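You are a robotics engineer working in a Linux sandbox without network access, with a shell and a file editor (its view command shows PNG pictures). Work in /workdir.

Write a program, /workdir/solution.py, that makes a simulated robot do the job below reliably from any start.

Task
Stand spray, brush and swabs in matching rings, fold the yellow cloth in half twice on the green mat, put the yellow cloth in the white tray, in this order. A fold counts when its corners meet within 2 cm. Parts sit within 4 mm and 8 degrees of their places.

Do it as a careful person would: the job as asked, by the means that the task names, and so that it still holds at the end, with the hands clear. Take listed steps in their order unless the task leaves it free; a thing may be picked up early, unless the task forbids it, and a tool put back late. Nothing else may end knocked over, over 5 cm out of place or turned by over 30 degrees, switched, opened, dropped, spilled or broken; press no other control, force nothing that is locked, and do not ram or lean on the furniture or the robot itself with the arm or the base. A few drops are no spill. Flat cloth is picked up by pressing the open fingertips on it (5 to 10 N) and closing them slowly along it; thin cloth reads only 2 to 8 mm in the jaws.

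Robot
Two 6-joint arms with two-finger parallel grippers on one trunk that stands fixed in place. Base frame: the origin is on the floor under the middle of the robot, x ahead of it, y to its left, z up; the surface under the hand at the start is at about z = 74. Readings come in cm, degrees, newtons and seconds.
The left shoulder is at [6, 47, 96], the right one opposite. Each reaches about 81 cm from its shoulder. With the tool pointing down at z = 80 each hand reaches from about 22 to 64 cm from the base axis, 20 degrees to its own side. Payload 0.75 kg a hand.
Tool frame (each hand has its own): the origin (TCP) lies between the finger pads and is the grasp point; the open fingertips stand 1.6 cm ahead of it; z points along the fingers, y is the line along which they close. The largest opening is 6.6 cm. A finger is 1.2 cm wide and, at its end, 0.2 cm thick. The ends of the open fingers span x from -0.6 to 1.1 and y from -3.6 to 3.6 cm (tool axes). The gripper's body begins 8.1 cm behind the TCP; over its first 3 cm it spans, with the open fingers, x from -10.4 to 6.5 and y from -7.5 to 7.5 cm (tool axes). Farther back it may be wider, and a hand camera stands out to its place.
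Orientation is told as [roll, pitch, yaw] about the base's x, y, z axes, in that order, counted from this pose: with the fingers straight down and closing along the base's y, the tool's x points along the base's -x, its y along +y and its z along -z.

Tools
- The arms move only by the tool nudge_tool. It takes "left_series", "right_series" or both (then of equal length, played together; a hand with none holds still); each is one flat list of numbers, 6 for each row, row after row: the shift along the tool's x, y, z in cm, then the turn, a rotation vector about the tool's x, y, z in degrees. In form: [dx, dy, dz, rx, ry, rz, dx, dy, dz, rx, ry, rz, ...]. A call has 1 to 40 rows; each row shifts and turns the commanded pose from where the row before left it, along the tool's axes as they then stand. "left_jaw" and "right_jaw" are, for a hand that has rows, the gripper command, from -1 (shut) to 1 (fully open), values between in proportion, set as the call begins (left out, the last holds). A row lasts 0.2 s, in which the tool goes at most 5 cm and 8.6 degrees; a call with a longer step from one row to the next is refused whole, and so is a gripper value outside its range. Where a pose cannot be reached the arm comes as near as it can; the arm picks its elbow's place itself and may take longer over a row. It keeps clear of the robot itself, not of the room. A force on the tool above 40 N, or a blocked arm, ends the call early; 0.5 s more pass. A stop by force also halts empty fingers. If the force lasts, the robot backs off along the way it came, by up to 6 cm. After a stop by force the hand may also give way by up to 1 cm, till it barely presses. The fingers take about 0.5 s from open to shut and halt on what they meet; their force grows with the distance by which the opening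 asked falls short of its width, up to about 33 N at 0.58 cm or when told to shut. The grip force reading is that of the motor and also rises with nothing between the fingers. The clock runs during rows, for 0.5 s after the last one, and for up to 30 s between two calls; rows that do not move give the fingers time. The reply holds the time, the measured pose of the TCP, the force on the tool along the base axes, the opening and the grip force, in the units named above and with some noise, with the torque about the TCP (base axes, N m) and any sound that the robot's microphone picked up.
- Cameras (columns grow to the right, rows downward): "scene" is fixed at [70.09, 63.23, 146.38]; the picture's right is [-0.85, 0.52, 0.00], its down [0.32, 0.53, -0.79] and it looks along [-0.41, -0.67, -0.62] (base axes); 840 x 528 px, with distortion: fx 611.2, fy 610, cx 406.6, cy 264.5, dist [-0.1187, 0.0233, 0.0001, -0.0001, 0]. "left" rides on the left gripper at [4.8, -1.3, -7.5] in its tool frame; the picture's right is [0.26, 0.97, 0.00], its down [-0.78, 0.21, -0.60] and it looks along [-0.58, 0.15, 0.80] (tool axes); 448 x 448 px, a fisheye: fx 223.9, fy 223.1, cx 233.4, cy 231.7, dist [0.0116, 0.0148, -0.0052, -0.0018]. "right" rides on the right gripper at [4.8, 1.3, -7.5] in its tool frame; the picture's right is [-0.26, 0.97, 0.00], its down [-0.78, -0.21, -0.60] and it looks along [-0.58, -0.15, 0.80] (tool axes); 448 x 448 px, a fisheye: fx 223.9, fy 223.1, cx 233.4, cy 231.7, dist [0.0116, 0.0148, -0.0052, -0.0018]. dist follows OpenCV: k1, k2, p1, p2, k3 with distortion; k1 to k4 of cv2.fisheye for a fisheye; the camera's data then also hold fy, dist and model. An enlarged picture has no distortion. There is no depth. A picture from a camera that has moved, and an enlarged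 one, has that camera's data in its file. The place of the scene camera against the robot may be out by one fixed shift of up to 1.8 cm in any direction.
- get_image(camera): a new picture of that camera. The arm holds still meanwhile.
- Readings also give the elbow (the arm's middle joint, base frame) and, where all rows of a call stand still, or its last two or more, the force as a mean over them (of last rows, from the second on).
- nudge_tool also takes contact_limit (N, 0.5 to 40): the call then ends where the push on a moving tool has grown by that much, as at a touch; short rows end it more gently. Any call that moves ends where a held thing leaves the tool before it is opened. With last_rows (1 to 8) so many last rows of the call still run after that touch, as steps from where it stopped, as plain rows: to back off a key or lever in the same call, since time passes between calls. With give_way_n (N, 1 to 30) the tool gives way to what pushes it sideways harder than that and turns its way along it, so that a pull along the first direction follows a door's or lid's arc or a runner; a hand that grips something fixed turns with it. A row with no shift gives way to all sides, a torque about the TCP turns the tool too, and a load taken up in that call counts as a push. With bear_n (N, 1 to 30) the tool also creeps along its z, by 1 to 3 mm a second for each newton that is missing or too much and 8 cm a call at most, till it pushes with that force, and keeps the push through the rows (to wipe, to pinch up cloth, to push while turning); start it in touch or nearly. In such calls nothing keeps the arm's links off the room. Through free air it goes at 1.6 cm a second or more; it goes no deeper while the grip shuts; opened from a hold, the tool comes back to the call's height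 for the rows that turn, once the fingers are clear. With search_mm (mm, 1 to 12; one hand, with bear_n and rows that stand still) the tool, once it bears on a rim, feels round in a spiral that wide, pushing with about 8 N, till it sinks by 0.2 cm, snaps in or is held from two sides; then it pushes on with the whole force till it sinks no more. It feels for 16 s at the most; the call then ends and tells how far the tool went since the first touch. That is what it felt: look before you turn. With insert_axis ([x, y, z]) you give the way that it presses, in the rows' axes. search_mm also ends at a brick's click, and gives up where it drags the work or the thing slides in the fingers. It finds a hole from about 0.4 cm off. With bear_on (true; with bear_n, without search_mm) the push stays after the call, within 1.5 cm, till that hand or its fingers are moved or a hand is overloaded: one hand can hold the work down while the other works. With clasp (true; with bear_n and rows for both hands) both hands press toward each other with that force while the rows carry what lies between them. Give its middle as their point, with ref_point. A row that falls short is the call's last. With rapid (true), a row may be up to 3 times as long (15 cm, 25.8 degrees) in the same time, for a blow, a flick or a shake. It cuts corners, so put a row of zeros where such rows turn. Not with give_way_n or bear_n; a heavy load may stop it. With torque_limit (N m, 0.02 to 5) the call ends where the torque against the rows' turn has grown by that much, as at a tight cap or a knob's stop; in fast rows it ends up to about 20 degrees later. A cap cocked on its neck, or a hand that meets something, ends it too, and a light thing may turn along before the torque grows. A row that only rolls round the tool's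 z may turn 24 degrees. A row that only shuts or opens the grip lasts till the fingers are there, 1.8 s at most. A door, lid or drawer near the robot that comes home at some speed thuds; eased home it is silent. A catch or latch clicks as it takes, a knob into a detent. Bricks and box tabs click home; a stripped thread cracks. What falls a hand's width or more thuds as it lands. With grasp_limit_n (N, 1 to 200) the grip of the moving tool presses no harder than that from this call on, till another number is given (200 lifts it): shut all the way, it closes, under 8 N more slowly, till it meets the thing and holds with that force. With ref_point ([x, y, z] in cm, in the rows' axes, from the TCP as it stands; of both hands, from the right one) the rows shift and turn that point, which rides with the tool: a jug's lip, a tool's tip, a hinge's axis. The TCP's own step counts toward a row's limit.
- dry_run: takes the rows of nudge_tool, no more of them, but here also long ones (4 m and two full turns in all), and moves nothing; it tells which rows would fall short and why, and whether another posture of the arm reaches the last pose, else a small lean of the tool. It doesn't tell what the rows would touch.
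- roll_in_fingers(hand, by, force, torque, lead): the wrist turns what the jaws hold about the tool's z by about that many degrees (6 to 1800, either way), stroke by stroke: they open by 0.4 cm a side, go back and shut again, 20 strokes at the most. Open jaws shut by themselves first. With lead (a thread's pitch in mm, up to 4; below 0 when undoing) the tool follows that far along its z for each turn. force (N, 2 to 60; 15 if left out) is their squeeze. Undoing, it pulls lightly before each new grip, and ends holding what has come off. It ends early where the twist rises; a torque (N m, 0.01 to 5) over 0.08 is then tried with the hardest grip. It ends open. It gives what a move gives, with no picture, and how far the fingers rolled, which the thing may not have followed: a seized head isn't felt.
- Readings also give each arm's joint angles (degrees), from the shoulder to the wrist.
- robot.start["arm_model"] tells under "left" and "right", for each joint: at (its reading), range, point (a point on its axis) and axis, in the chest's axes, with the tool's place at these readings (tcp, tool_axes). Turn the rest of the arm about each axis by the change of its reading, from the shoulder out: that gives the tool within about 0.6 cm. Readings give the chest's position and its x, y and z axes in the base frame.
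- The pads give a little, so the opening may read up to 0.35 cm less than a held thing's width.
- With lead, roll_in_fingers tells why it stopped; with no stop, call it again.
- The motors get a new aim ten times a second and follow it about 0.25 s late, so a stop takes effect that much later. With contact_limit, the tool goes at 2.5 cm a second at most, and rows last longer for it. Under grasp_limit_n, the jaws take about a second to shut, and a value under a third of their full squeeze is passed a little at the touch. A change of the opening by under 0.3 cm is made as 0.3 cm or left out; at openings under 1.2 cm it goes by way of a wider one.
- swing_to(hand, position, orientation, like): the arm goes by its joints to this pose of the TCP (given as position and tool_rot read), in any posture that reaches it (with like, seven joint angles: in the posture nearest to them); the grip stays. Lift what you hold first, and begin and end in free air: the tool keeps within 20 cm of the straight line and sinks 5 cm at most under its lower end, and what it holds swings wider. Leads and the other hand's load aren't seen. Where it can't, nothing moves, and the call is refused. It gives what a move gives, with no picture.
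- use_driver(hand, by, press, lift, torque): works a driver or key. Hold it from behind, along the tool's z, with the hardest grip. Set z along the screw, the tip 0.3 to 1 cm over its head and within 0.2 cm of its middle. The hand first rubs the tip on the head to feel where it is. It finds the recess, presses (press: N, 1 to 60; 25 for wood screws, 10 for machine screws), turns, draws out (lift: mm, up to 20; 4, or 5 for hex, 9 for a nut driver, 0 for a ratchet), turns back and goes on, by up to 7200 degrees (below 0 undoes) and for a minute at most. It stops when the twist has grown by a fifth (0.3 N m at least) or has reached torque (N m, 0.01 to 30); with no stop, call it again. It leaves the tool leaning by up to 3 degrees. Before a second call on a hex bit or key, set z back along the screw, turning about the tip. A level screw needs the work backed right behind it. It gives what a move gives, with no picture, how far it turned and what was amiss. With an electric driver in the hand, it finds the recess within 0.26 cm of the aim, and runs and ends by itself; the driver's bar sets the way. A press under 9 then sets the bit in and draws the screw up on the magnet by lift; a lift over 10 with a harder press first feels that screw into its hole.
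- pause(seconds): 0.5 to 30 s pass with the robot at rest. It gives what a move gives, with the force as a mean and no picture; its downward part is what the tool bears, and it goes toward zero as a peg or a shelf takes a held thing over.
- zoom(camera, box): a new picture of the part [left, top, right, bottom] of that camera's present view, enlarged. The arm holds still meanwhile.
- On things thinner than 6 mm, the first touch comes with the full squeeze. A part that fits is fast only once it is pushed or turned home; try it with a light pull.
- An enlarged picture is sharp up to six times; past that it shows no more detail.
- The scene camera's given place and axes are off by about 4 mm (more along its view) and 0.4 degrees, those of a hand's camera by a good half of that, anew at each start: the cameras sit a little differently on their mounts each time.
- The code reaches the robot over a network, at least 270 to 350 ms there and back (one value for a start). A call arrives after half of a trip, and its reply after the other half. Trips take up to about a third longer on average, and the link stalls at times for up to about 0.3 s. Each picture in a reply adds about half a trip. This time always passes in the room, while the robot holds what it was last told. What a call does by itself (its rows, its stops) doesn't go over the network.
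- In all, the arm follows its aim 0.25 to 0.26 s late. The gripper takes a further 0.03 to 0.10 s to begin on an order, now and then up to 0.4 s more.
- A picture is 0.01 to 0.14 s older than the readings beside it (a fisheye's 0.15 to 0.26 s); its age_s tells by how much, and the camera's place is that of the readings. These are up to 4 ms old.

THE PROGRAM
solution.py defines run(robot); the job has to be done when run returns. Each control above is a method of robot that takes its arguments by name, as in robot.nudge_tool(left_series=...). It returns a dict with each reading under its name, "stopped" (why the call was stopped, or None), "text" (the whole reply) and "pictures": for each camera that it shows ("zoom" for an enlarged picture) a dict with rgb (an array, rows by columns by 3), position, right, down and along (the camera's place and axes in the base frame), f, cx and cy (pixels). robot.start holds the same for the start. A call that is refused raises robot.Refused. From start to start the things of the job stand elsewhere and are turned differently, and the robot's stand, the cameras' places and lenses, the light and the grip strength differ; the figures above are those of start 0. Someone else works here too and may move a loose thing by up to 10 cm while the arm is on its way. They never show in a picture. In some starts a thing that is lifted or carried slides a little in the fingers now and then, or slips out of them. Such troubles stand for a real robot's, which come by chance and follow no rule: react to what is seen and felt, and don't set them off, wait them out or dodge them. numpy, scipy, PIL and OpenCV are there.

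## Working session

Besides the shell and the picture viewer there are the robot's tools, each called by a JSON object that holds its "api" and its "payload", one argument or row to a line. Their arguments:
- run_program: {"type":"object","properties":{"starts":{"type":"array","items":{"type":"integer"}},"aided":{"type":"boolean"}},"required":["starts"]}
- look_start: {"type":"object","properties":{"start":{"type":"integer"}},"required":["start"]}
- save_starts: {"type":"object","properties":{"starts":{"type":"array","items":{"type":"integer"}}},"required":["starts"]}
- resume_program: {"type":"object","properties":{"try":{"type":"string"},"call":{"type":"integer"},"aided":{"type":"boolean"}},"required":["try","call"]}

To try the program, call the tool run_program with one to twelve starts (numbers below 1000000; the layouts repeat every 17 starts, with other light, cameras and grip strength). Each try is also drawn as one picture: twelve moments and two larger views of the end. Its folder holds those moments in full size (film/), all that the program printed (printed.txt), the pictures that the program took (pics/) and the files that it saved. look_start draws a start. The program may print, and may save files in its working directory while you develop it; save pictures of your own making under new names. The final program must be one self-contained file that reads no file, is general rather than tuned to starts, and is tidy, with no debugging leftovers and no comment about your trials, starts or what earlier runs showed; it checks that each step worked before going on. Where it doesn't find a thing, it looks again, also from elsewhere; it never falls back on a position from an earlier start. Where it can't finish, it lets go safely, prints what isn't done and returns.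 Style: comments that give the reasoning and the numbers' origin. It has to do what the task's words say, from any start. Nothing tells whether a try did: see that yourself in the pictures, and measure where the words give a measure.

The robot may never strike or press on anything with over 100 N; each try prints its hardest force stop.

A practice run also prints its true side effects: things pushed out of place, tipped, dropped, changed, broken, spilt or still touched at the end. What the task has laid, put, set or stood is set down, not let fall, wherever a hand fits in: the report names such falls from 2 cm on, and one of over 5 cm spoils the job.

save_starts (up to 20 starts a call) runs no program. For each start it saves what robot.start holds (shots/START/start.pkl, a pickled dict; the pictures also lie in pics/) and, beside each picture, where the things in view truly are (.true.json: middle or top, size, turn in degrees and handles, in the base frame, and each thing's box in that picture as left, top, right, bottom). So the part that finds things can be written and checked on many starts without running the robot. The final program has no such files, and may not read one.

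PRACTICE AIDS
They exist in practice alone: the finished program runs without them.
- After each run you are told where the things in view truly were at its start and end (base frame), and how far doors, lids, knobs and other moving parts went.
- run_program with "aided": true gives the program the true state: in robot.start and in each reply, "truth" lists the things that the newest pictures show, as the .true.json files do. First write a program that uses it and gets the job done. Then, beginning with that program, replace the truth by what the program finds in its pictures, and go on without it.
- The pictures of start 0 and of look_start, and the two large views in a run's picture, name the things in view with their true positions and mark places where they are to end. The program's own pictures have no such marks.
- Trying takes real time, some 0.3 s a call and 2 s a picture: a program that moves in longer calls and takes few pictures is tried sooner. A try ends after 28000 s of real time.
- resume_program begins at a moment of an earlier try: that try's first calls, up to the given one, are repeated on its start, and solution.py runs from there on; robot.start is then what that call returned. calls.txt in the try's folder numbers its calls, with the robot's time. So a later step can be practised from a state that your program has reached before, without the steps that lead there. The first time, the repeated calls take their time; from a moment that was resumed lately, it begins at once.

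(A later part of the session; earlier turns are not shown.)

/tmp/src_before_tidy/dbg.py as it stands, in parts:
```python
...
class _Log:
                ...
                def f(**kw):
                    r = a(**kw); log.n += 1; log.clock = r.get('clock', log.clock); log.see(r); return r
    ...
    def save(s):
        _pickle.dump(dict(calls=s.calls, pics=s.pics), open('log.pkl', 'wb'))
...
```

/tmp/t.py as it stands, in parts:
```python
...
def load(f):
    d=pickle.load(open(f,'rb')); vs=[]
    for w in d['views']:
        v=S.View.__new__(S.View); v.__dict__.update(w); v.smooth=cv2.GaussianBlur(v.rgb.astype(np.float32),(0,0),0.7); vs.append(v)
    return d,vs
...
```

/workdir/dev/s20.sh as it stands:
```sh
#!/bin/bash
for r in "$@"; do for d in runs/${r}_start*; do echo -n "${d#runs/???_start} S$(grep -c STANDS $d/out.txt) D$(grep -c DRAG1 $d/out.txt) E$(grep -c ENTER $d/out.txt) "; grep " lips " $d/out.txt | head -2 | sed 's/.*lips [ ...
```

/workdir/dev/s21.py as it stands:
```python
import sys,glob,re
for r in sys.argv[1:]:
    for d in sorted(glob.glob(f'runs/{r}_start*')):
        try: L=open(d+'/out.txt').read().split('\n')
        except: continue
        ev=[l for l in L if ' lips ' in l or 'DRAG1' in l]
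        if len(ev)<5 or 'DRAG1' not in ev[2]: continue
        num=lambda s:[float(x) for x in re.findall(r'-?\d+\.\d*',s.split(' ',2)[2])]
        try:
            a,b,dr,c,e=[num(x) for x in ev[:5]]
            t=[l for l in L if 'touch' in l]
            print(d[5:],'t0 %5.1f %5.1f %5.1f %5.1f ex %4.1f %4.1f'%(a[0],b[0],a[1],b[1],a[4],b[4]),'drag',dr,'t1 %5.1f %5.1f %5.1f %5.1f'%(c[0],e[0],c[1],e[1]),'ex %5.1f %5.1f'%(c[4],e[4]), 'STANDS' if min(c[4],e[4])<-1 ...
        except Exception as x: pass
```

```bash
cd /workdir; python3 dev/s23.py 095; dev/s20.sh 095 | cut -c1-170; grep " lips \|DRAG1\|STANDS\|SHEAR\|PINCHED\| TOP a\|EVEN\|  top \|GRIPPED\|TRAY\|SEE\|NIP\|text" runs/095_start100216/out.txt | cut -c1-150; ls runs/095_start100216 | tr '\n' ' '
```

```text
095_100211 f -0.2 sh -0.1 |  -0.4  -0.1  -1.9 | 1  -0.2   1.0  -0.5 |  -0.2   1.0  -0.5 |  -0.2   1.2  -0.2 | b  -0.2   0.1   0.5 max 1.5
095_100212 f  0.3 sh  0.0 |   0.2  -0.7  -1.0 | 2   0.5   0.2   0.1 |   0.5   0.1   0.0 |   0.4  -0.3  -0.3 | b  -0.6   0.6   0.3 max 1.4
095_100213 f  0.1 sh  0.0 |  -0.1  -0.1  -0.9 | 2   0.4   0.5  -0.3 |   0.3   0.3  -0.7 |   0.3  -0.1  -0.8 | b  -0.7  -0.8  -0.2 max 1.2
095_100214 f -0.3 sh  0.0 |  -0.3  -0.5  -0.8 | 1   0.1  -0.0  -0.2 |   0.1   0.0  -0.2 |   0.1  -0.2  -0.3 | b  -0.5   0.2  -0.1 max 0.8
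095_100215 f  0.2 sh -0.1 |   0.2  -1.4  -1.2 | 1   1.1  -0.3   0.0 |   0.9  -0.5  -0.2 |   1.1  -0.1   0.4 | b  -0.8   0.4  -0.4 max 1.7
095_100217 f  0.1 sh  0.0 |  -0.1  -0.9  -1.3 | 1   0.5   0.1   0.0 |   0.3   0.0  -0.3 |   0.4   0.2   0.2 | b  -0.5  -0.3  -0.4 max 0.7
095_100218 f  0.2 sh -0.1 |  -0.0   0.1  -0.3 | 0  -0.0   0.1  -0.3 |  -0.0  -0.1  -0.7 |  -0.0  -0.2  -0.8 | b  -0.5  -0.3  -0.1 max 0.9
095_100219 f  0.2 sh -0.0 |   0.0  -0.6  -0.9 | 1   0.4   0.2  -0.1 |   0.4   0.0  -0.3 |   0.4   0.2  -0.1 | b   0.0   0.0  -0.1 max 0.6
095_100220 f -0.0 sh -0.1 |  -0.2  -0.0  -0.9 | 1  -0.2   0.2  -0.2 |  -0.2  -0.1  -0.4 |  -0.0  -0.0  -0.1 | b  -0.5  -0.1  -0.1 max 0.5
095_100221 f  0.2 sh  0.0 |   0.0   0.1  -0.9 | 1   0.7   0.9   0.0 |   0.4   0.5  -0.3 |   0.5   0.8   0.3 | b  -0.9  -0.4   0.0 max 1.0
095_100222 f -0.0 sh  0.0 |  -0.1   0.8  -0.4 | 1  -0.1   1.1   0.0 |   0.0   1.2   0.1 |  -0.1   1.3   0.2 | b  -0.4   0.4   1.1 max 1.6
11
[ 0.07 -0.04 -0.07 -0.3  -0.95  0.29  0.36 -0.14  0.23  0.22 -0.32  0.26  0.25 -0.14 -0.51 -0.02  0.05  1.08  1.09]
[0.18 0.05 0.18 0.57 0.41 0.39 0.43 0.17 0.31 0.48 0.24 0.35 0.55 0.39 0.24 0.4  0.42 0.4  0.51]
100211 S0 D1 E0 -0.8 -2.7|-0.7 -0.6| [-0.2 -0.6] [ 0.   0.6 -1.3 -2.7]a [-0.2  1.2 -0.2] b [-0.2  0.1  0.5]  max 1.5 
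100212 S0 D1 E0 -0.9 -2.7|-0.7 -2.6| [0.3 0.1] [ 0.   0.  -1.4 -1.4]a [ 0.4 -0.3 -0.3] b [-0.6  0.6  0.3]  max 1.4 
100213 S0 D1 E0 -0.7 -2.7|-0.7 -2.8| [ 0.1 -0.2] [ 0.   0.2 -1.2 -1.2]a [ 0.3 -0.1 -0.8] b [-0.7 -0.8 -0.2]  max 1.2 
100214 S1 D2 E0 -1. -2.6|-0.9 -2.6| [-0.3 -1. ] [ 0.   1.1 -5.3 -7.8]a [ 0.1 -0.2 -0.3] b [-0.5  0.2 -0.1]  max 0.8 
100215 S1 D3 E0 -0.8 -2.8|-0.7 -2.3| [ 0.2 -0.2] [ 0.   0.1 -3.6 -3.9]a [ 1.1 -0.1  0.4] b [-0.8  0.4 -0.4]  max 1.7 
100216 S2 D4 E0 -0.8 -2.7|-0.8 -2.7| [ 0.4 -0.1] [ 0.1  0.1 -5.  -5.4]a [ 0.4 -3.9 -0.2] b [-0.6  1.9  0.5]  max 5.0 
100217 S0 D1 E0 -0.9 -2.6|-0.8 -2.6| [ 0.1 -0.3] [ 0.   0.1 -0.6 -0.5]a [0.4 0.2 0.2] b [-0.5 -0.3 -0.4]  max 0.7 
100218 S0 D1 E0 -0.9 -2.9|-0.9 -2.8| [ 0.2 -0.2] [ 0.1  0.2 -1.5 -1.7]a [-0.  -0.2 -0.8] b [-0.5 -0.3 -0.1]  max 0.9 
100219 S0 D1 E0 -1.4 -2. |-1.3 -2.7| [0.2 0. ] [ 0.   0.1 -1.8 -2. ]a [ 0.4  0.2 -0.1] b [ 0.   0.  -0.1]  max 0.6 
100220 S0 D1 E0 -0.9 -2.7|-0.8 -2.8| [-0.  -0.3] [ 0.   0.1 -1.6 -1.6]a [-0.  -0.  -0.1] b [-0.5 -0.1 -0.1]  max 0.5 
100221 S0 D1 E0 -0.8 -2.5|-0.8 -2.6| [ 0.2 -0.1] [ 0.   0.1 -1.3 -1.7]a [0.5 0.8 0.3] b [-0.9 -0.4  0. ]  max 1.0 
100222 S1 D2 E0 -0.8 -2.6|-0.8 -2.8| [-0.  -0.9] [ 0.   1.  -5.6 -7.9]a [-0.1  1.3  0.2] b [-0.4  0.4  1.1]  max 1.6 
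#12 t=16 SEE 1 [33. 33.] [45.89 10.32] 0.0
#20 t=40 NIP left 4.4 -0.1 0.2
#20 t=40 NIP right 4.4 0.27 0.26
#32 t=69 SEE 2 [17.26 33.02] [36.19  6.32] 0.8
#36 t=73   lips left [-0.8 -2.7] [ 0.9  2.7  1.2 -3.1]
#40 t=77   lips right [-0.8 -2.7] [ 0.   2.7  2.  -2.9]
#40 t=77 DRAG1 l[1.2 3.2] r[1.2 2.3]
#52 t=98 SEE 2 [16.2  32.57] [37.89  6.62] 3.4
#56 t=102   lips left [0.3 0.2] [ 0.   0.  -0.7 -0.6]
#60 t=106   lips right [ 0.4 -0.4] [ 0.1  0.2 -5.8 -6.1]
#60 t=106 STANDS
#60 t=106 DRAG1 r[-0.  -1.1]
#72 t=128 SEE 2 [16.03 32.06] [37.49  6.37] 3.8
#76 t=132   lips left [-0.1 -0. ] [ 0.1  0.  -0.7 -0.5]
#80 t=136   lips right [-0.  -0.9] [ 0.   1.  -5.8 -7.6]
#80 t=136 STANDS
#80 t=136 DRAG1 r[ 0.  -1.1]
#91 t=156 SEE 2 [16.02 32.19] [37.44  6.37] 3.0
#95 t=160   lips left [-0.4 -0. ] [ 0.2  0.  -0.6 -0.4]
#99 t=165   lips right [-0.3 -1.4] [ 0.   1.5 -5.1 -7.9]
#99 t=165 DRAG1 l[0.3 0. ] r[0.3 1.2]
#112 t=185 SEE 2 [16.08 32.06] [37.44  6.37] 3.9
#116 t=189   lips left [-0.3 -0.1] [ 0.2  0.1 -0.6 -0.4]
#120 t=194   lips right [ 0.4 -0.1] [ 0.1  0.1 -5.  -5.4]
#134 t=219 PINCHED -20 0.2 d 2.2
#135 t=219 SHEAR (1.8, 2, 30, 4) [-0.1 -0. ] [0. 0.] [ 0.4 -0.1]
#139 t=231 TOP a [ 0.2 -5.  -1.2] b [-0.6  1.7 -0.5] z [0.1 1. ] max 5.7 c0 [44.3 23.1 74.3]
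#139 t=231   top [-1.4 -0.3  0.   0. ]
#150 t=248 TOP a [ 0.2 -5.  -1.2] b [-0.6  1.7 -0.1] z [0.1 0.3] max 5.7 c0 [44.3 23.1 74.3]
#150 t=248 EVEN [1.3 0.1 1.2]
#162 t=267 TOP a [ 0.3 -4.9 -0.2] b [-0.6  1.7 -0.1] z [0.  0.4] max 5.7 c0 [44.3 23.1 74.3]
#162 t=267 EVEN [-0.   0.   0.1]
#166 t=272 SEE 4 [17.47 16.07] [37.19 15.07] -1.3
#181 t=299 PINCHED 0 0.32 d 1.5
#182 t=299 GRIPPED a [ 0.3 -4.8 -0.2] b [-0.6  2.1  0. ] z [0.  0.4] max 5.7 c0 [44.3 23.1 74.3]
#190 t=321 TRAY a [ 0.4 -3.9 -0.2] b [-0.6  1.9  0.5] z [0.  0.5] max 5.0 c0 [ 46.5 -17.5  74.5]
#197 t=328 TOP a [ 0.4 -3.9 -0.2] b [-0.6  1.9  0.5] z [0.  0.5] max 5.0 c0 [ 46.5 -17.5  74.5]
#197 t=328 EVEN [ 0.7 -1.2  1.4]
calls.txt dbg_012_map.png dbg_032_map.png dbg_035_lip.png dbg_039_lip.png dbg_052_map.png dbg_055_lip.png dbg_059_lip.png dbg_072_map.png dbg_075_lip.png dbg_079_lip.png dbg_091_map.png dbg_094_lip.png dbg_098_lip.png dbg_112_map.png dbg_115_lip.png dbg_119_lip.png dbg_138_top.png dbg_149_top.png dbg_161_top.png dbg_166_map.png dbg_196_top.png film film.png keep_012_see.pkl keep_015_hover1_left.pkl keep_015_hover1_right.pkl keep_032_see.pkl keep_035_lip_left.pkl keep_039_lip_right.pkl keep_052_see.pkl keep_055_lip_left.pkl keep_059_lip_right.pkl keep_072_see.pkl keep_075_lip_left.pkl keep_079_lip_right.pkl keep_091_see.pkl keep_094_lip_left.pkl keep_098_lip_right.pkl keep_112_see.pkl keep_115_lip_left.pkl keep_119_lip_right.pkl keep_126_hover_right.pkl keep_138_top.pkl keep_149_top.pkl keep_161_top.pkl keep_166_see.pkl keep_172_hover_right.pkl keep_193_well.pkl keep_196_top.pkl log.pkl out.txt pics printed.txt solution.py 
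```

```bash
cd /workdir; ls runs/095_start100216/pics | tr '\n' ' '; python3 - <<'EOF'
from PIL import Image
import glob
d='runs/095_start100216/pics/'
fs=sorted(glob.glob(d+'*.png'))
sel=[f for f in fs if 25<=int(f.split('/')[-1][:3])<=150]
print([f.split('/')[-1] for f in sel])
EOF
```

```text
000_left.json 000_left.png 000_right.json 000_right.png 000_scene.json 000_scene.png 001_scene.json 001_scene.png 003_left.json 003_left.png 004_right.json 004_right.png 005_scene.json 005_scene.png 007_right.json 007_right.png 008_scene.json 008_scene.png 011_left.json 011_left.png 012_right.json 012_right.png 013_scene.json 013_scene.png 016_left.json 016_left.png 017_right.json 017_right.png 038_left.json 038_left.png 039_right.json 039_right.png 040_scene.json 040_scene.png 042_left.json 042_left.png 043_zoom.json 043_zoom.png 044_scene.json 044_scene.png 046_right.json 046_right.png 047_zoom.json 047_zoom.png 048_scene.json 048_scene.png 050_left.json 050_left.png 051_right.json 051_right.png 061_left.json 061_left.png 062_right.json 062_right.png 063_scene.json 063_scene.png 065_left.json 065_left.png 066_zoom.json 066_zoom.png 067_scene.json 067_scene.png 069_right.json 069_right.png 070_zoom.json 070_zoom.png 071_scene.json 071_scene.png 073_right.json 073_right.png 083_left.json 083_left.png 084_right.json 084_right.png 086_scene.json 086_scene.png 088_left.json 088_left.png 089_zoom.json 089_zoom.png 090_scene.json 090_scene.png 092_right.json 092_right.png 093_zoom.json 093_zoom.png 094_scene.json 094_scene.png 096_right.json 096_right.png 105_left.json 105_left.png 106_right.json 106_right.png 107_scene.json 107_scene.png 109_left.json 109_left.png 110_zoom.json 110_zoom.png 111_scene.json 111_scene.png 113_right.json 113_right.png 114_zoom.json 114_zoom.png 115_scene.json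 115_scene.png 117_left.json 117_left.png 118_right.json 118_right.png 127_left.json 127_left.png 128_right.json 128_right.png 130_scene.json 130_scene.png 132_left.json 132_left.png 133_zoom.json 133_zoom.png 134_scene.json 134_scene.png 136_right.json 136_right.png 137_zoom.json 137_zoom.png 138_scene.json 138_scene.png 140_left.json 140_left.png 141_zoom.json 141_zoom.png 142_scene.json 142_scene.png 144_right.json 144_right.png 154_scene.json 154_scene.png 158_zoom.json 158_zoom.png 159_scene.json 159_scene.png 169_left.json 169_left.png 170_zoom.json 170_zoom.png 171_scene.json 171_scene.png 173_left.json 173_left.png 182_left.json 182_left.png 183_zoom.json 183_zoom.png 184_scene.json 184_scene.png 186_left.json 186_left.png 187_right.json 187_right.png 188_scene.json 188_scene.png 191_right.json 191_right.png 192_scene.json 192_scene.png 194_right.json 194_right.png 205_scene.json 205_scene.png 214_scene.json 214_scene.png 216_right.json 216_right.png 217_scene.json 217_scene.png 219_right.json 219_right.png 220_zoom.json 220_zoom.png 221_scene.json 221_scene.png ['038_left.png', '039_right.png', '040_scene.png', '042_left.png', '043_zoom.png', '044_scene.png', '046_right.png', '047_zoom.png', '048_scene.png', '050_left.png', '051_right.png', '061_left.png', '062_right.png', '063_scene.png', '065_left.png', '066_zoom.png', '067_scene.png', '069_right.png', '070_zoom.png', '071_scene.png', '073_right.png', '083_left.png', '084_right.png', '086_scene.png', '088_left.png', '089_zoom.png', '090_scene.png', '092_right.png', '093_zoom.png', '094_scene.png', '096_right.png', '105_left.png', '106_right.png', '107_scene.png', '109_left.png', '110_zoom.png', '111_scene.png', '113_right.png', '114_zoom.png', '115_scene.png', '117_left.png', '118_right.png', '127_left.png', '128_right.png',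 '130_scene.png', '132_left.png', '133_zoom.png', '134_scene.png', '136_right.png', '137_zoom.png', '138_scene.png', '140_left.png', '141_zoom.png', '142_scene.png', '144_right.png']
```

```bash
cd /workdir; python3 - <<'EOF'
from PIL import Image, ImageDraw
d='runs/095_start100216/pics/'
names=['039_right','062_right','073_right','084_right','106_right','128_right','144_right','173_left']
W=Image.new('RGB',(448*4,448*2))
for i,n in enumerate(names):
    im=Image.open(d+n+'.png').convert('RGB').resize((448,448)); ImageDraw.Draw(im).text((4,4),n); W.paste(im,(448*(i%4),448*(i//4)))
W.save('/tmp/a.png')
names=['040_scene','063_scene','086_scene','107_scene','130_scene','154_scene','159_scene','171_scene']
import json,numpy as np
W=Image.new('RGB',(450*4,340*2))
for i,n in enumerate(names):
    im=Image.open(d+n+'.png').convert('RGB'); c=json.load(open(d+n+'.json'))
    p=np.array([37,5,74.3])-c['position']; u=c['cx']+c['f']*(p@c['right'])/(p@c['along']); v=c['cy']+c['f']*(p@c['down'])/(p@c['along'])
    im=im.crop((int(u-120),int(v-90),int(u+120),int(v+90))).resize((450,340),Image.LANCZOS); ImageDraw.Draw(im).text((4,4),n); W.paste(im,(450*(i%4),340*(i//4)))
W.save('/tmp/b.png')
EOF
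```

```text
(no output)
```

View /tmp/a.png

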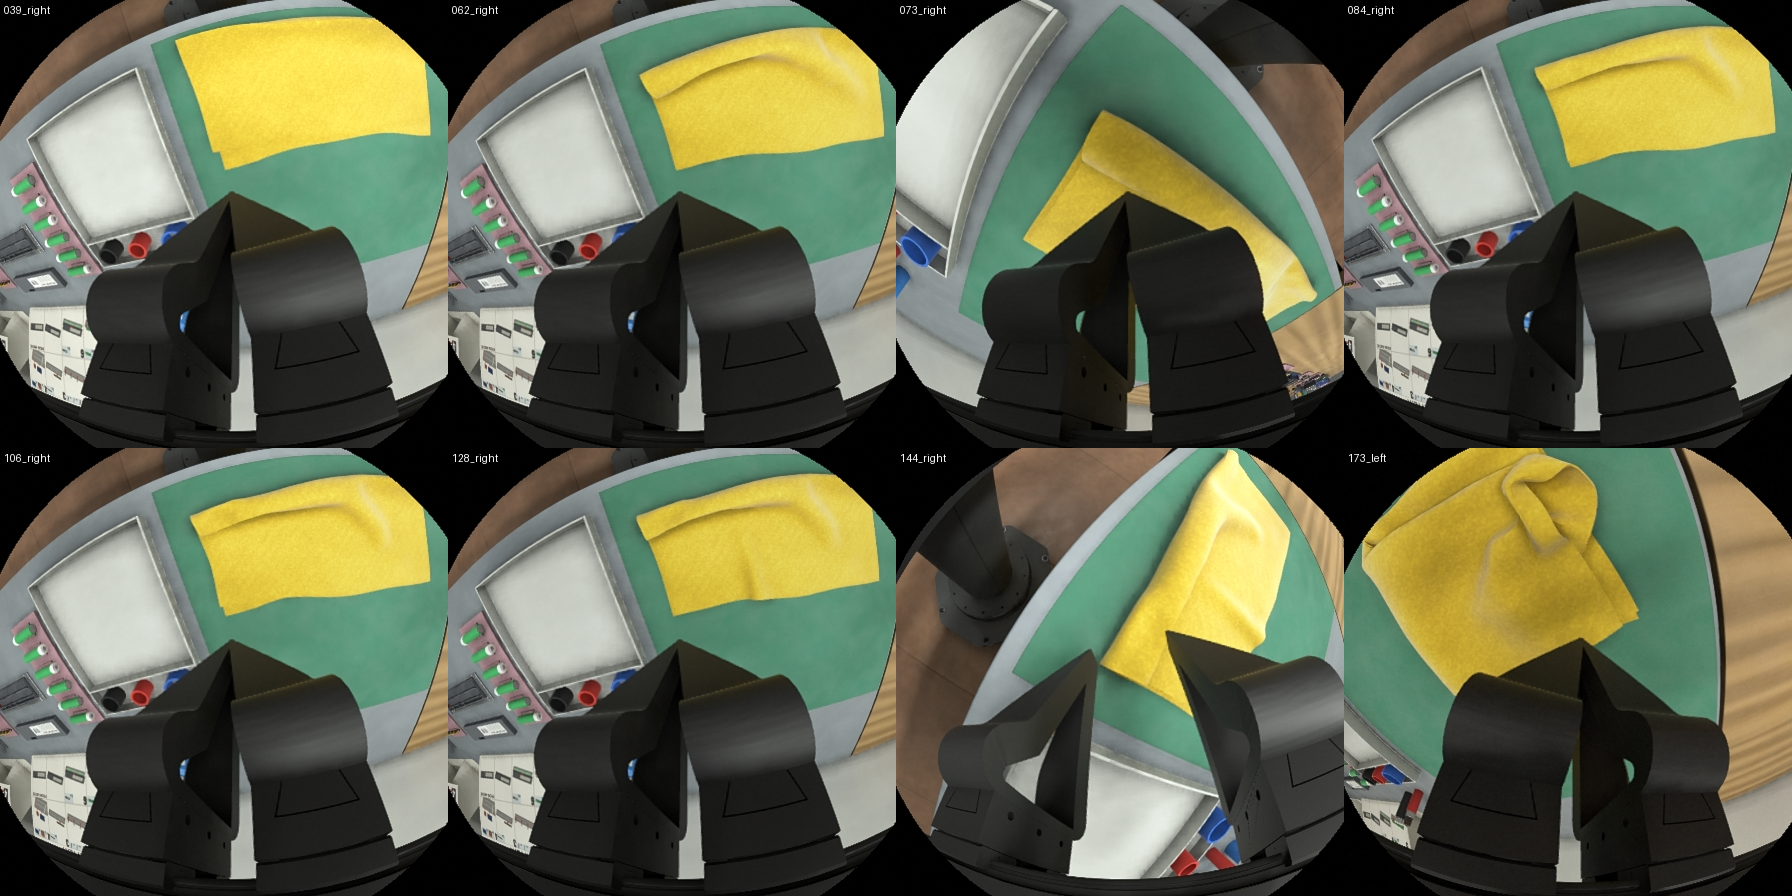

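View /tmp/b.png

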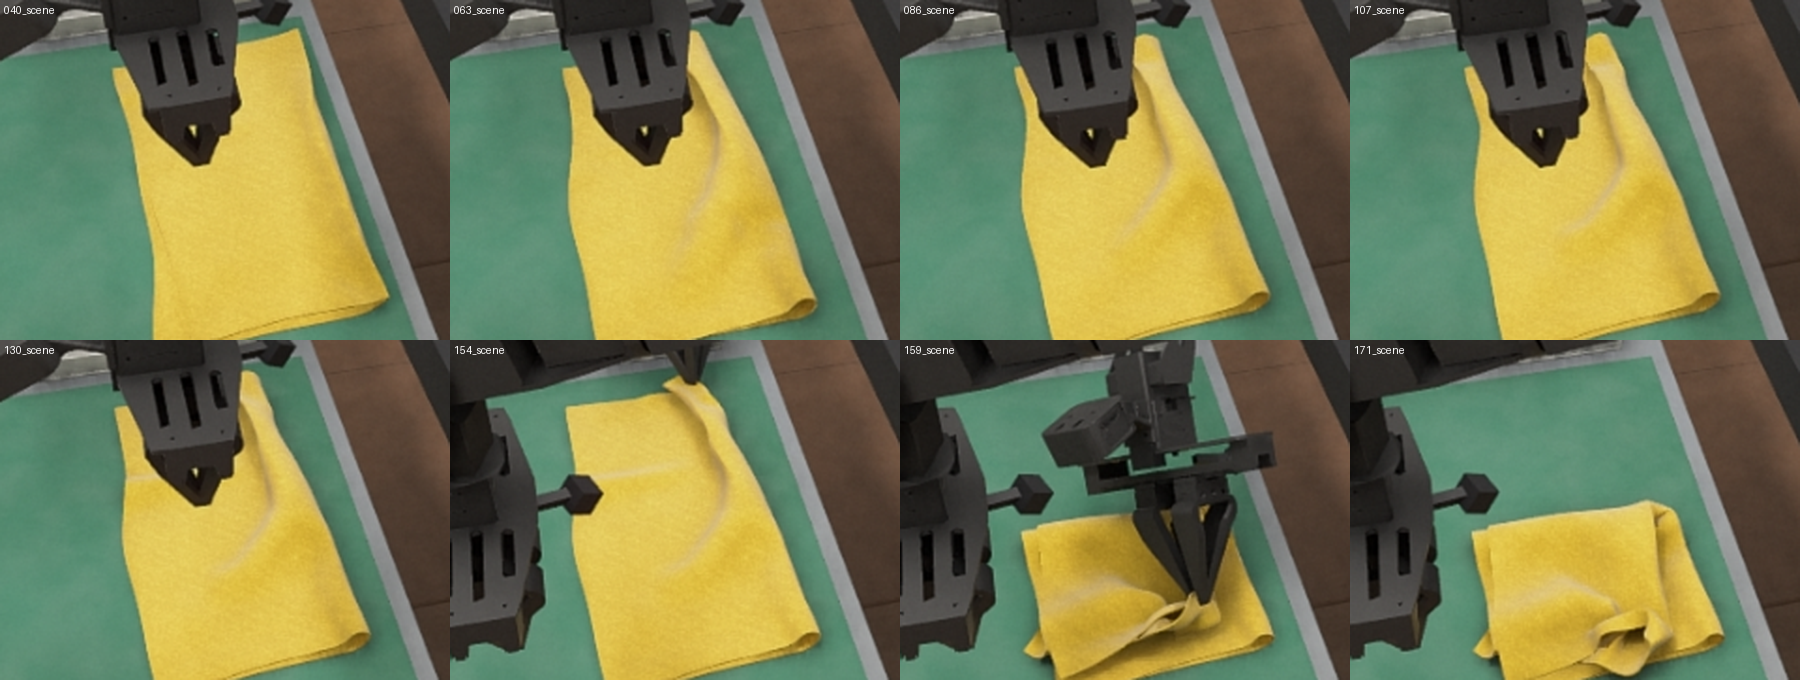

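```bash
cd /workdir; python3 dev/s21.py 084 085 086 089 092 093 095 | sed 's/_start/_/' | cut -c1-140 | sort -k18,18n | awk '{print}' | cut -c1-135; cat src/x_undo.py | head -50
```

```text
089_100159 t0  -1.4  -1.2  -2.7  -4.0 ex  1.9  2.6 drag [1.6, 2.7, 1.6, 3.6] t1   0.3   0.5  -0.8  -0.5 ex  -0.7  -3.7 STANDS
089_100167 t0  -1.3  -1.3  -2.6  -4.1 ex  1.2  2.4 drag [1.5, 2.7, 1.5, 3.7] t1   0.3   0.3  -0.8  -0.5 ex  -0.6  -2.8 STANDS
089_100162 t0  -2.0  -1.9  -2.6  -5.3 ex  1.7  4.5 drag [2.0, 2.7, 2.0, 4.9] t1   0.1   0.3  -0.7  -0.4 ex  -0.4  -2.6 STANDS
085_100124 t0  -1.6  -1.5  -2.5  -4.0 ex  2.1  2.4 drag [1.5, 2.8, 1.5, 3.6] t1  -0.3   0.0  -0.6  -0.2 ex  -0.6  -0.6 
092_100193 t0  -0.8  -0.8  -2.8  -2.7 ex  2.2  1.8 drag [0.9, 3.0, 0.9, 2.3] t1  -0.2   0.0  -0.6  -0.2 ex  -0.5  -0.9 
084_100120 t0  -1.4  -1.4  -2.6  -4.1 ex  2.0  2.6 drag [1.5, 2.8, 1.5, 3.7] t1   0.0   0.3  -0.5  -0.2 ex  -0.4  -0.6 
086_100142 t0  -1.6  -1.5  -2.7  -4.0 ex  1.9  2.5 drag [1.4, 2.9, 1.4, 3.6] t1  -0.2  -0.1  -0.5  -0.3 ex  -0.5  -0.7 
089_100156 t0  -0.9  -0.8  -2.7  -2.7 ex  1.2  2.3 drag [1.0, 2.9, 1.0, 2.4] t1  -0.2   0.1  -0.5  -0.2 ex  -0.9  -0.5 
089_100158 t0  -0.9  -0.9  -2.9  -2.6 ex  1.8  2.0 drag [0.9, 3.2, 0.9, 2.2] t1  -0.1  -0.1  -0.5  -0.1 ex  -0.5  -1.0 
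092_100198 t0  -0.9  -0.9  -2.6  -2.7 ex  1.1  2.3 drag [1.2, 2.9, 1.2, 2.3] t1  -0.1   0.0  -0.5  -0.3 ex  -0.6  -1.6 
093_100192 t0  -0.9  -0.7  -2.9  -2.6 ex  2.0  2.3 drag [0.9, 3.3, 0.9, 2.2] t1  -0.2   0.3  -0.5  -0.1 ex  -0.6  -0.4 
095_100221 t0  -0.8  -0.8  -2.5  -2.6 ex  1.1  2.1 drag [1.2, 3.0, 1.2, 2.3] t1   0.0   0.2  -0.5  -0.1 ex  -0.7  -1.3 
084_100111 t0  -1.4  -1.2  -2.7  -4.1 ex  1.9  1.7 drag [1.2, 2.7, 1.2, 3.7] t1  -0.3  -0.0  -0.4  -0.2 ex  -0.3  -0.5 
092_100189 t0  -0.9  -0.8  -2.6  -2.4 ex  1.9  2.0 drag [1.0, 2.8, 1.0, 2.1] t1  -0.3  -0.1  -0.4  -0.2 ex  -0.4  -1.0 
092_100192 t0  -0.8  -0.8  -2.5  -2.7 ex  0.6  2.7 drag [1.1, 2.8, 1.1, 2.4] t1   0.2   0.4  -0.4  -0.4 ex  -6.5  -4.2 STANDS
084_100109 t0  -0.8  -0.8  -2.6  -2.6 ex  0.7  2.0 drag [0.8, 2.7, 0.8, 2.2] t1  -0.2  -0.1  -0.3  -0.4 ex  -0.6  -0.7 
084_100121 t0  -0.9  -0.9  -2.6  -2.7 ex  1.6  2.3 drag [0.9, 2.8, 0.9, 2.3] t1  -0.3  -0.1  -0.3  -0.2 ex  -0.3  -0.7 
084_100127 t0  -0.8  -0.7  -2.7  -2.7 ex  1.0  1.7 drag [0.7, 2.8, 0.7, 2.4] t1  -0.2   0.0  -0.3  -0.3 ex  -0.4  -1.0 
085_100132 t0  -0.9  -0.8  -2.5  -2.8 ex  1.3  0.4 drag [0.8, 2.5, 0.8, 2.5] t1  -0.3   0.1  -0.3  -0.1 ex  -0.6   0.0 
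085_100134 t0  -1.0  -0.9  -2.7  -2.1 ex  1.5  0.7 drag [0.7, 2.9, 0.7, 1.8] t1  -0.5  -0.2  -0.3  -0.2 ex  -0.5  -0.6 
085_100135 t0  -0.8  -0.7  -2.6  -2.6 ex  1.1  2.6 drag [0.7, 2.7, 0.7, 2.2] t1  -0.2  -0.1  -0.3  -0.2 ex  -0.5  -1.1 
086_100137 t0  -0.8  -0.7  -2.6  -2.7 ex  0.4  2.9 drag [0.4, 2.6, 0.4, 2.5] t1  -0.5  -0.2  -0.3  -0.3 ex  -0.3  -0.1 
086_100139 t0  -0.7  -0.6  -2.6  -2.3 ex  1.2  2.3 drag [0.6, 2.7, 0.6, 2.0] t1  -0.4  -0.1  -0.3  -0.4 ex  -0.5  -0.6 
086_100140 t0  -1.0  -0.9  -2.3  -2.8 ex -0.2  1.9 drag [0.8, 2.3, 0.8, 2.4] t1  -0.3   0.0  -0.3  -0.2 ex  -0.2  -0.1 
089_100163 t0  -0.8  -0.7  -2.7  -2.6 ex  0.7  1.5 drag [0.8, 2.9, 0.8, 2.2] t1  -0.2  -0.0  -0.3  -0.3 ex  -0.4  -0.7 
092_100191 t0  -0.7  -0.7  -3.0  -2.5 ex  1.7  2.2 drag [0.7, 3.2, 0.7, 2.1] t1  -0.3  -0.2  -0.3  -0.2 ex  -0.4  -1.4 
092_100201 t0  -0.9  -0.8  -2.6  -2.6 ex  1.6  2.1 drag [1.0, 2.7, 1.0, 2.2] t1  -0.1   0.2  -0.3  -0.3 ex  -0.5  -0.7 
093_100199 t0  -0.8  -0.7  -2.6  -2.3 ex  1.3  2.0 drag [0.8, 3.1, 0.8, 1.8] t1  -0.3  -0.1  -0.3  -0.3 ex  -0.6  -1.5 
093_100205 t0  -0.7  -0.6  -2.6  -2.4 ex  1.2  2.0 drag [0.8, 2.9, 0.8, 2.0] t1  -0.2  -0.1  -0.3  -0.2 ex  -0.8  -2.3 STANDS
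093_100206 t0  -0.7  -0.7  -2.7  -2.7 ex  1.5  2.2 drag [1.0, 3.1, 1.0, 2.4] t1   0.0   0.0  -0.3  -0.4 ex  -0.7  -3.2 STANDS
095_100220 t0  -0.9  -0.8  -2.7  -2.8 ex  1.3  2.1 drag [1.2, 3.1, 1.2, 2.3] t1  -0.2  -0.0  -0.3  -0.3 ex  -0.6  -1.6 
084_100112 t0  -0.8  -0.7  -2.7  -2.6 ex  1.7  2.0 drag [0.7, 2.8, 0.7, 2.2] t1  -0.4  -0.2  -0.2  -0.4 ex  -0.5  -0.8 
084_100124 t0  -1.6  -1.4  -2.5  -4.1 ex  1.9  2.4 drag [1.5, 2.8, 1.5, 3.7] t1  -0.2   0.2  -0.2   0.0 ex  -0.4  -0.8 
085_100105 t0  -1.0  -0.9  -2.6  -2.9 ex  0.6  2.0 drag [1.0, 2.8, 1.0, 2.4] t1  -0.2   0.0  -0.2  -0.2 ex  -0.1  -0.9 
085_100112 t0  -0.8  -0.8  -2.5  -2.7 ex  1.4  2.1 drag [0.8, 2.7, 0.8, 2.3] t1  -0.2  -0.1  -0.2  -0.5 ex  -0.6  -1.0 
085_100133 t0  -0.6  -0.6  -2.9  -2.5 ex  1.6  2.2 drag [0.3, 3.0, 0.3, 2.2] t1  -0.5  -0.4  -0.2  -0.3 ex  -6.0  -0.6 STANDS
086_100146 t0  -0.8  -0.8  -2.5  -2.6 ex  0.0  2.2 drag [0.7, 2.6, 0.7, 2.3] t1  -0.3   0.1  -0.2  -0.2 ex  -0.1  -0.5 
086_100147 t0  -0.9  -0.8  -2.6  -2.6 ex  1.3  1.8 drag [0.7, 2.8, 0.7, 2.2] t1  -0.5  -0.2  -0.2  -0.3 ex  -0.4  -0.6 
086_100148 t0  -0.7  -0.7  -2.8  -2.8 ex  1.5  2.5 drag [0.4, 2.9, 0.4, 2.4] t1  -0.4  -0.3  -0.2  -0.5 ex  -0.4  -0.6 
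089_100164 t0  -0.8  -0.8  -2.9  -2.7 ex  1.8  1.9 drag [0.7, 3.1, 0.7, 2.3] t1  -0.5  -0.0  -0.2  -0.4 ex  -0.7  -0.8 
089_100166 t0  -0.8  -0.8  -2.7  -2.5 ex  2.3  1.8 drag [1.0, 2.9, 1.0, 2.2] t1  -0.2   0.1  -0.2   0.0 ex   0.2  -5.4 STANDS
092_100194 t0  -0.8  -0.7  -2.9  -2.4 ex  1.9  1.1 drag [0.6, 3.1, 0.6, 2.1] t1  -0.5  -0.3  -0.2  -0.3 ex  -0.3  -0.5 
092_100196 t0  -0.7  -0.6  -2.7  -1.9 ex  2.1  1.6 drag [0.6, 2.9, 0.6, 1.6] t1  -0.4  -0.1  -0.2  -0.3 ex  -0.3  -0.6 
093_100209 t0  -1.0  -0.9  -2.7  -2.7 ex  1.4  2.3 drag [1.2, 3.0, 1.2, 2.3] t1  -0.1   0.2  -0.2  -0.3 ex  -0.8  -2.9 STANDS
093_100210 t0  -0.9  -0.9  -2.7  -2.7 ex  1.8  2.0 drag [1.1, 3.2, 1.1, 2.4] t1  -0.1   0.2  -0.2  -0.1 ex  -0.5  -1.3 
095_100213 t0  -0.7  -0.7  -2.7  -2.8 ex  1.1  2.5 drag [1.1, 3.1, 1.1, 2.4] t1  -0.1   0.1  -0.2  -0.2 ex  -0.7  -1.2 
095_100215 t0  -0.8  -0.7  -2.8  -2.3 ex  0.7  1.7 drag [1.0, 3.2, 1.0, 1.9] t1   0.0   0.2  -0.2  -0.5 ex  -0.7  -5.1 STANDS
095_100217 t0  -0.9  -0.8  -2.6  -2.6 ex  1.7  2.0 drag [1.1, 3.1, 1.1, 2.2] t1  -0.1   0.1  -0.2  -0.3 ex  -0.5  -0.6 
095_100222 t0  -0.8  -0.8  -2.6  -2.8 ex  1.4  2.4 drag [1.2, 3.1, 1.2, 2.4] t1   0.3   0.6  -0.2  -0.4 ex  -0.5  -5.5 STANDS
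084_100119 t0  -0.7  -0.6  -2.8  -2.5 ex  1.3  1.8 drag [0.4, 3.0, 0.4, 2.2] t1  -0.4  -0.2  -0.1  -0.3 ex  -0.4  -1.0 
084_100126 t0  -0.9  -0.8  -2.8  -2.8 ex  1.7  2.4 drag [0.4, 3.0, 0.4, 2.5] t1  -0.5  -0.3  -0.1  -0.3 ex  -0.4  -0.1 
085_100130 t0  -0.8  -0.7  -2.7  -2.4 ex  1.3  2.0 drag [0.4, 2.8, 0.4, 2.0] t1  -0.7  -0.2  -0.1  -0.3 ex  -0.3  -0.5 
085_100136 t0  -0.7  -0.7  -2.8  -2.7 ex  1.8  2.5 drag [0.3, 2.9, 0.3, 2.4] t1  -0.7  -0.2  -0.1  -0.4 ex  -0.5  -0.6 
086_100138 t0  -0.9  -0.8  -2.7  -2.7 ex  1.8  2.0 drag [0.7, 2.8, 0.7, 2.4] t1  -0.5  -0.1  -0.1  -0.3 ex  -0.2  -0.6 
086_100141 t0  -0.8  -0.8  -2.7  -2.7 ex  1.6  2.5 drag [0.8, 2.9, 0.8, 2.3] t1  -0.3  -0.2  -0.1  -0.4 ex  -0.1  -0.7 
089_100157 t0  -1.0  -1.0  -2.7  -2.6 ex  1.9  2.3 drag [1.1, 2.9, 1.1, 2.3] t1  -0.3  -0.1  -0.1  -0.2 ex   0.0  -1.1 
089_100160 t0  -0.6  -0.6  -2.7  -2.6 ex  2.1  2.6 drag [0.5, 2.9, 0.5, 2.3] t1  -0.4  -0.1  -0.1  -0.3 ex  -0.3  -0.5 
089_100161 t0  -1.0  -0.9  -2.6  -2.7 ex  1.5  2.2 drag [1.2, 3.0, 1.2, 2.3] t1   0.0   0.2  -0.1  -0.1 ex  -0.5  -5.5 STANDS
092_100190 t0  -0.8  -0.8  -2.6  -2.6 ex  1.2  2.5 drag [0.9, 2.9, 0.9, 2.3] t1  -0.2   0.2  -0.1  -0.2 ex  -0.5  -1.1 
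092_100199 t0  -0.8  -0.8  -2.7  -1.9 ex  0.2  0.8 drag [-0.8, 2.6, -0.8, 1.7] t1  -1.4  -1.4  -0.1  -0.2 ex  -0.9  -1.0 
093_100188 t0  -0.5  -0.5  -2.7  -2.5 ex  0.6  2.0 drag [0.6, 2.8, 0.6, 2.2] t1  -0.2  -0.1  -0.1  -0.2 ex  -0.9  -1.0 
093_100207 t0  -0.6  -0.5  -2.9  -2.5 ex  1.7  2.0 drag [0.7, 3.2, 0.7, 2.1] t1  -0.3  -0.0  -0.1  -0.3 ex  -0.6  -1.7 STANDS
093_100208 t0  -0.6  -0.5  -2.7  -2.2 ex  1.5  1.7 drag [0.6, 3.1, 0.6, 1.8] t1  -0.4  -0.1  -0.1  -0.3 ex  -0.4  -1.2 
095_100218 t0  -0.9  -0.9  -2.9  -2.8 ex  1.5  1.9 drag [1.2, 3.3, 1.2, 2.4] t1  -0.0   0.2  -0.1  -0.2 ex  -0.9  -1.5 
095_100219 t0  -1.4  -1.3  -2.0  -2.7 ex -0.5  1.6 drag [1.6, 2.5, 1.6, 2.3] t1   0.0   0.2  -0.1   0.0 ex  -0.8  -1.8 STANDS
084_100105 t0  -1.2  -1.1  -2.4  -2.5 ex  0.5  0.4 drag [1.1, 2.8, 1.1, 2.2] t1  -0.4  -0.3   0.0  -0.2 ex  -0.1  -1.2 
084_100122 t0   0.4   0.4  -5.4  -2.5 ex  3.4  2.1 drag [-0.1, 5.7, -0.1, 2.2] t1  -0.3  -0.1   0.0  -0.2 ex  -0.3  -1.6 
084_100123 t0  -1.0  -0.9  -2.7  -2.6 ex  2.0  2.2 drag [0.8, 3.0, 0.8, 2.3] t1  -0.3  -0.2  -0.0  -0.4 ex  -0.2  -0.6 
085_100128 t0   0.2   0.2  -5.3  -2.8 ex  3.5  2.3 drag [-0.1, 5.5, -0.1, 2.6] t1  -0.5  -0.3   0.0  -0.4 ex  -0.3  -0.5 
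085_100129 t0   0.4   0.4  -5.5  -2.5 ex  3.8  2.0 drag [-0.1, 6.0, -0.1, 2.3] t1  -0.4  -0.0   0.0  -0.3 ex  -0.4  -1.4 
085_100131 t0  -0.6  -0.6  -2.7  -2.4 ex  0.5  1.4 drag [0.4, 2.8, 0.4, 2.0] t1  -0.5  -0.3   0.0  -0.3 ex   0.2  -1.1 
086_100143 t0   0.1   0.4  -5.5  -2.3 ex  3.0  1.9 drag [-0.1, 5.9, -0.1, 2.0] t1  -0.7  -0.2   0.0  -0.3 ex  -0.1  -1.3 
086_100145 t0  -0.9  -0.8  -5.4  -5.4 ex  3.3  4.9 drag [0.3, 5.3, 0.3, 4.9] t1  -1.0  -0.5   0.0  -0.5 ex  -0.7  -0.6 
089_100165 t0  -2.2  -2.2   0.1  -2.7 ex -3.8  1.0 drag [0.4, -0.0, 0.4, 2.4] t1  -1.5  -1.5  -0.0  -0.5 ex  -3.5  -0.6 STANDS
092_100188 t0  -0.8  -0.8  -2.8  -2.4 ex  0.5  2.1 drag [-0.4, 2.7, -0.4, 2.1] t1  -1.3  -1.0   0.0  -0.4 ex  -1.0  -0.7 
093_100203 t0  -1.1  -1.0  -2.6  -2.6 ex  1.4  2.0 drag [-0.0, -3.7] t1   0.7   0.8  -6.5  -2.4 ex   4.6   2.1 
093_100204 t0  -0.6  -0.6  -2.7  -2.5 ex  1.1  2.7 drag [0.6, 3.1, 0.6, 2.3] t1  -0.3  -0.2   0.0  -0.1 ex  -0.5  -0.7 
095_100212 t0  -0.9  -0.7  -2.7  -2.6 ex  1.1  1.8 drag [1.2, 3.2, 1.2, 2.2] t1   0.0   0.3   0.0   0.1 ex  -0.7  -1.4 
095_100214 t0  -1.0  -0.9  -2.6  -2.6 ex  0.8  2.4 drag [1.1, 3.0, 1.1, 2.1] t1   0.0   0.2   0.0  -0.5 ex  -0.2  -5.0 STANDS
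092_100187 t0  -0.6  -0.7  -2.6  -2.6 ex  2.3  2.2 drag [0.7, 2.9, 0.7, 2.2] t1  -0.3  -0.1   0.1  -0.4 ex   0.1  -0.4 
093_100202 t0  -0.8  -0.7  -2.4  -1.5 ex  0.6  0.1 drag [0.8, 3.0, 0.8, 1.0] t1  -0.4  -0.1   0.2  -0.3 ex  -0.8  -0.8 
095_100216 t0  -0.8  -0.8  -2.7  -2.7 ex  1.2  2.0 drag [1.2, 3.2, 1.2, 2.3] t1   0.3   0.4   0.2  -0.4 ex  -0.7  -5.8 STANDS
095_100211 t0  -0.8  -0.7  -2.7  -0.6 ex  0.8 -0.7 drag [0.8, 3.4, 0.8, -0.0] t1  -0.5  -0.2   0.6  -0.6 ex  -0.5  -1.3 
086_100144 t0  -2.0  -2.0   0.9  -2.5 ex -0.8  1.1 drag [2.3, 0.4, 2.3, 2.1] t1   0.5   0.5   0.8  -0.3 ex  -0.2  -5.5 STANDS
V = dict(bias=np.zeros(2), p2=((1.8, 2, 35, 4), (2.9, 2, 30, 5))[VAR % 2])
def run(robot):
    robot = LOG.wrap(robot)
    bench = Bench(robot); f = Folder(bench); rig = bench.rig
    try:
        bench.survey()
        bench.find_tray()
        def once():
            del f.square_up; return f.see(2)[0]
        f.square_up = once
        f.second_fold()
    except Trouble as trouble:
        P('Trouble', trouble)
    except Exception:
        import traceback; P('Error', traceback.format_exc()[-900:].replace('\n', ' '))
    LOG.save()
```

```bash
cd /workdir; for d in runs/087_* runs/090_* runs/091_*; do echo "== $d"; grep -h " lips right\|DRAG1\|SHEAR\| TRAY\|PINCHED" $d/out.txt 2>/dev/null | cut -c1-120 | tail -9;  grep -h " TOP a" $d/out.txt | tail -1 | cut -c1-110; done; for s in 089_start100167 089_start100162 089_start100161 089_start100166; do echo "== $s"; grep -h " lips right\|DRAG1\|SHEAR" runs/$s/out.txt | cut -c1-110; grep -h " TOP a" runs/$s/out.txt | tail -1 | cut -c1-100; done
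```

```text
== runs/087_start100148
== runs/087_start100149
== runs/087_start100150
== runs/087_start100151
== runs/087_start100152
== runs/087_start100153
== runs/087_start100154
== runs/087_start100155
== runs/090_start100168
== runs/090_start100169
== runs/090_start100170
== runs/090_start100171
== runs/090_start100172
== runs/090_start100173
== runs/090_start100174
== runs/090_start100175
== runs/090_start100176
== runs/090_start100177
== runs/090_start100178
== runs/090_start100179
== runs/091_start100173
== runs/091_start100176
== runs/091_start100177
== runs/091_start100180
== runs/091_start100181
== runs/091_start100182
== runs/091_start100183
== runs/091_start100184
== runs/091_start100185
== runs/091_start100186
== 089_start100167
#162 t=301   lips right [-1.3 -4.1] [-0.1  4.1  2.4 -5.1]
#162 t=301 DRAG1 l[1.5 2.7] r[1.5 3.7]
#182 t=331   lips right [ 0.3 -0.5] [ 0.2  0.6 -2.8 -3.7]
#182 t=331 DRAG1 r[-0.  -1.1]
#201 t=359   lips right [-0.4 -1.9] [-0.2  1.9 -1.2 -4.5]
#201 t=359 DRAG1 l[0.8 0.9] r[0.8 1.5]
#221 t=388   lips right [ 0.6 -0.4] [ 0.6  0.4 -3.  -3.6]
#236 t=412 SHEAR (1.8, 2, 30, 4) [ 0.  -0.2] [-0.4  0.2] [ 0.6 -0.4]
#292 t=512 TOP a [ 0.5 -0.4 -0.3] b [-1.6  1.1  0.8] z [0.1 0.3] max 2.8 c0 [ 46.4 -17.2  74.5]
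== 089_start100162
#132 t=240   lips right [-1.9 -5.3] [-0.1  5.3  4.5 -5.3]
#132 t=240 DRAG1 l[2.  2.7] r[2.  4.9]
#153 t=270   lips right [ 0.3 -0.4] [ 0.1  0.2 -2.6 -2.8]
#153 t=270 DRAG1 r[ 0.  -1.1]
#172 t=297   lips right [-0.3 -1.5] [-0.1  1.5 -1.8 -4.4]
#172 t=297 DRAG1 l[0.7 0.9] r[0.7 1.1]
#192 t=325   lips right [ 0.4 -0.2] [ 0.1  0.2 -2.7 -3.2]
#207 t=348 SHEAR (1.8, 2, 30, 4) [ 0.  -0.2] [-0.1 -0.1] [ 0.4 -0.2]
#239 t=403 TOP a [ 1.5 -1.6 -0.3] b [-0.6  1.5 -0. ] z [0.1 0.2] max 3.7 c0 [44.4 16.  74.3]
== 089_start100161
#134 t=240   lips right [-0.9 -2.7] [-0.   2.7  2.2 -3. ]
#134 t=240 DRAG1 l[1.2 3. ] r[1.2 2.3]
#154 t=268   lips right [ 0.2 -0.1] [ 0.   0.1 -5.5 -5.8]
#154 t=268 DRAG1 r[-0.  -1.1]
#174 t=296   lips right [-0.5 -1.3] [-0.1  1.4 -0.5 -2.9]
#174 t=296 DRAG1 l[1.1 0.2] r[1.1 1. ]
#194 t=324   lips right [0.6 0.3] [ 0.2  0.2 -1.3 -1.7]
#209 t=346 SHEAR (1.8, 2, 30, 4) [0. 0.] [0. 0.] [0.6 0.3]
#275 t=461 TOP a [ 0.4 -0.2 -0.3] b [-1.  -0.8 -0.2] z [0.3 0.4] max 1.1 c0 [ 45.8 -17.5  74.5]
== 089_start100166
#122 t=221   lips right [-0.8 -2.5] [ 0.1  2.6  1.8 -2.8]
#122 t=221 DRAG1 l[1.  2.9] r[1.  2.2]
#142 t=249   lips right [0.1 0. ] [ 0.1  0.1 -5.4 -5.6]
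#142 t=249 DRAG1 r[ 0.  -1.1]
#161 t=276   lips right [-0.6 -1.3] [ 0.1  1.3 -0.2 -2.4]
#161 t=276 DRAG1 l[1.2 0.2] r[1.2 0.9]
#181 t=303   lips right [0.5 0.1] [ 0.5  0.2 -5.8 -6.1]
#181 t=303 DRAG1 l[0.1 0.9] r[ 0.1 -0. ]
#201 t=330   lips right [0.4 0.2] [ 0.1  0.2 -6.  -6.4]
#216 t=353 SHEAR (1.8, 2, 30, 4) [ 0.  -0.1] [-0.1 -0. ] [0.4 0.2]
#279 t=463 TOP a [ 0.4 -0.2 -0.5] b [-0.8 -0.4 -0.5] z [0.3 0.5] max 1.0 c0 [ 45.9 -27.   74.5]
```

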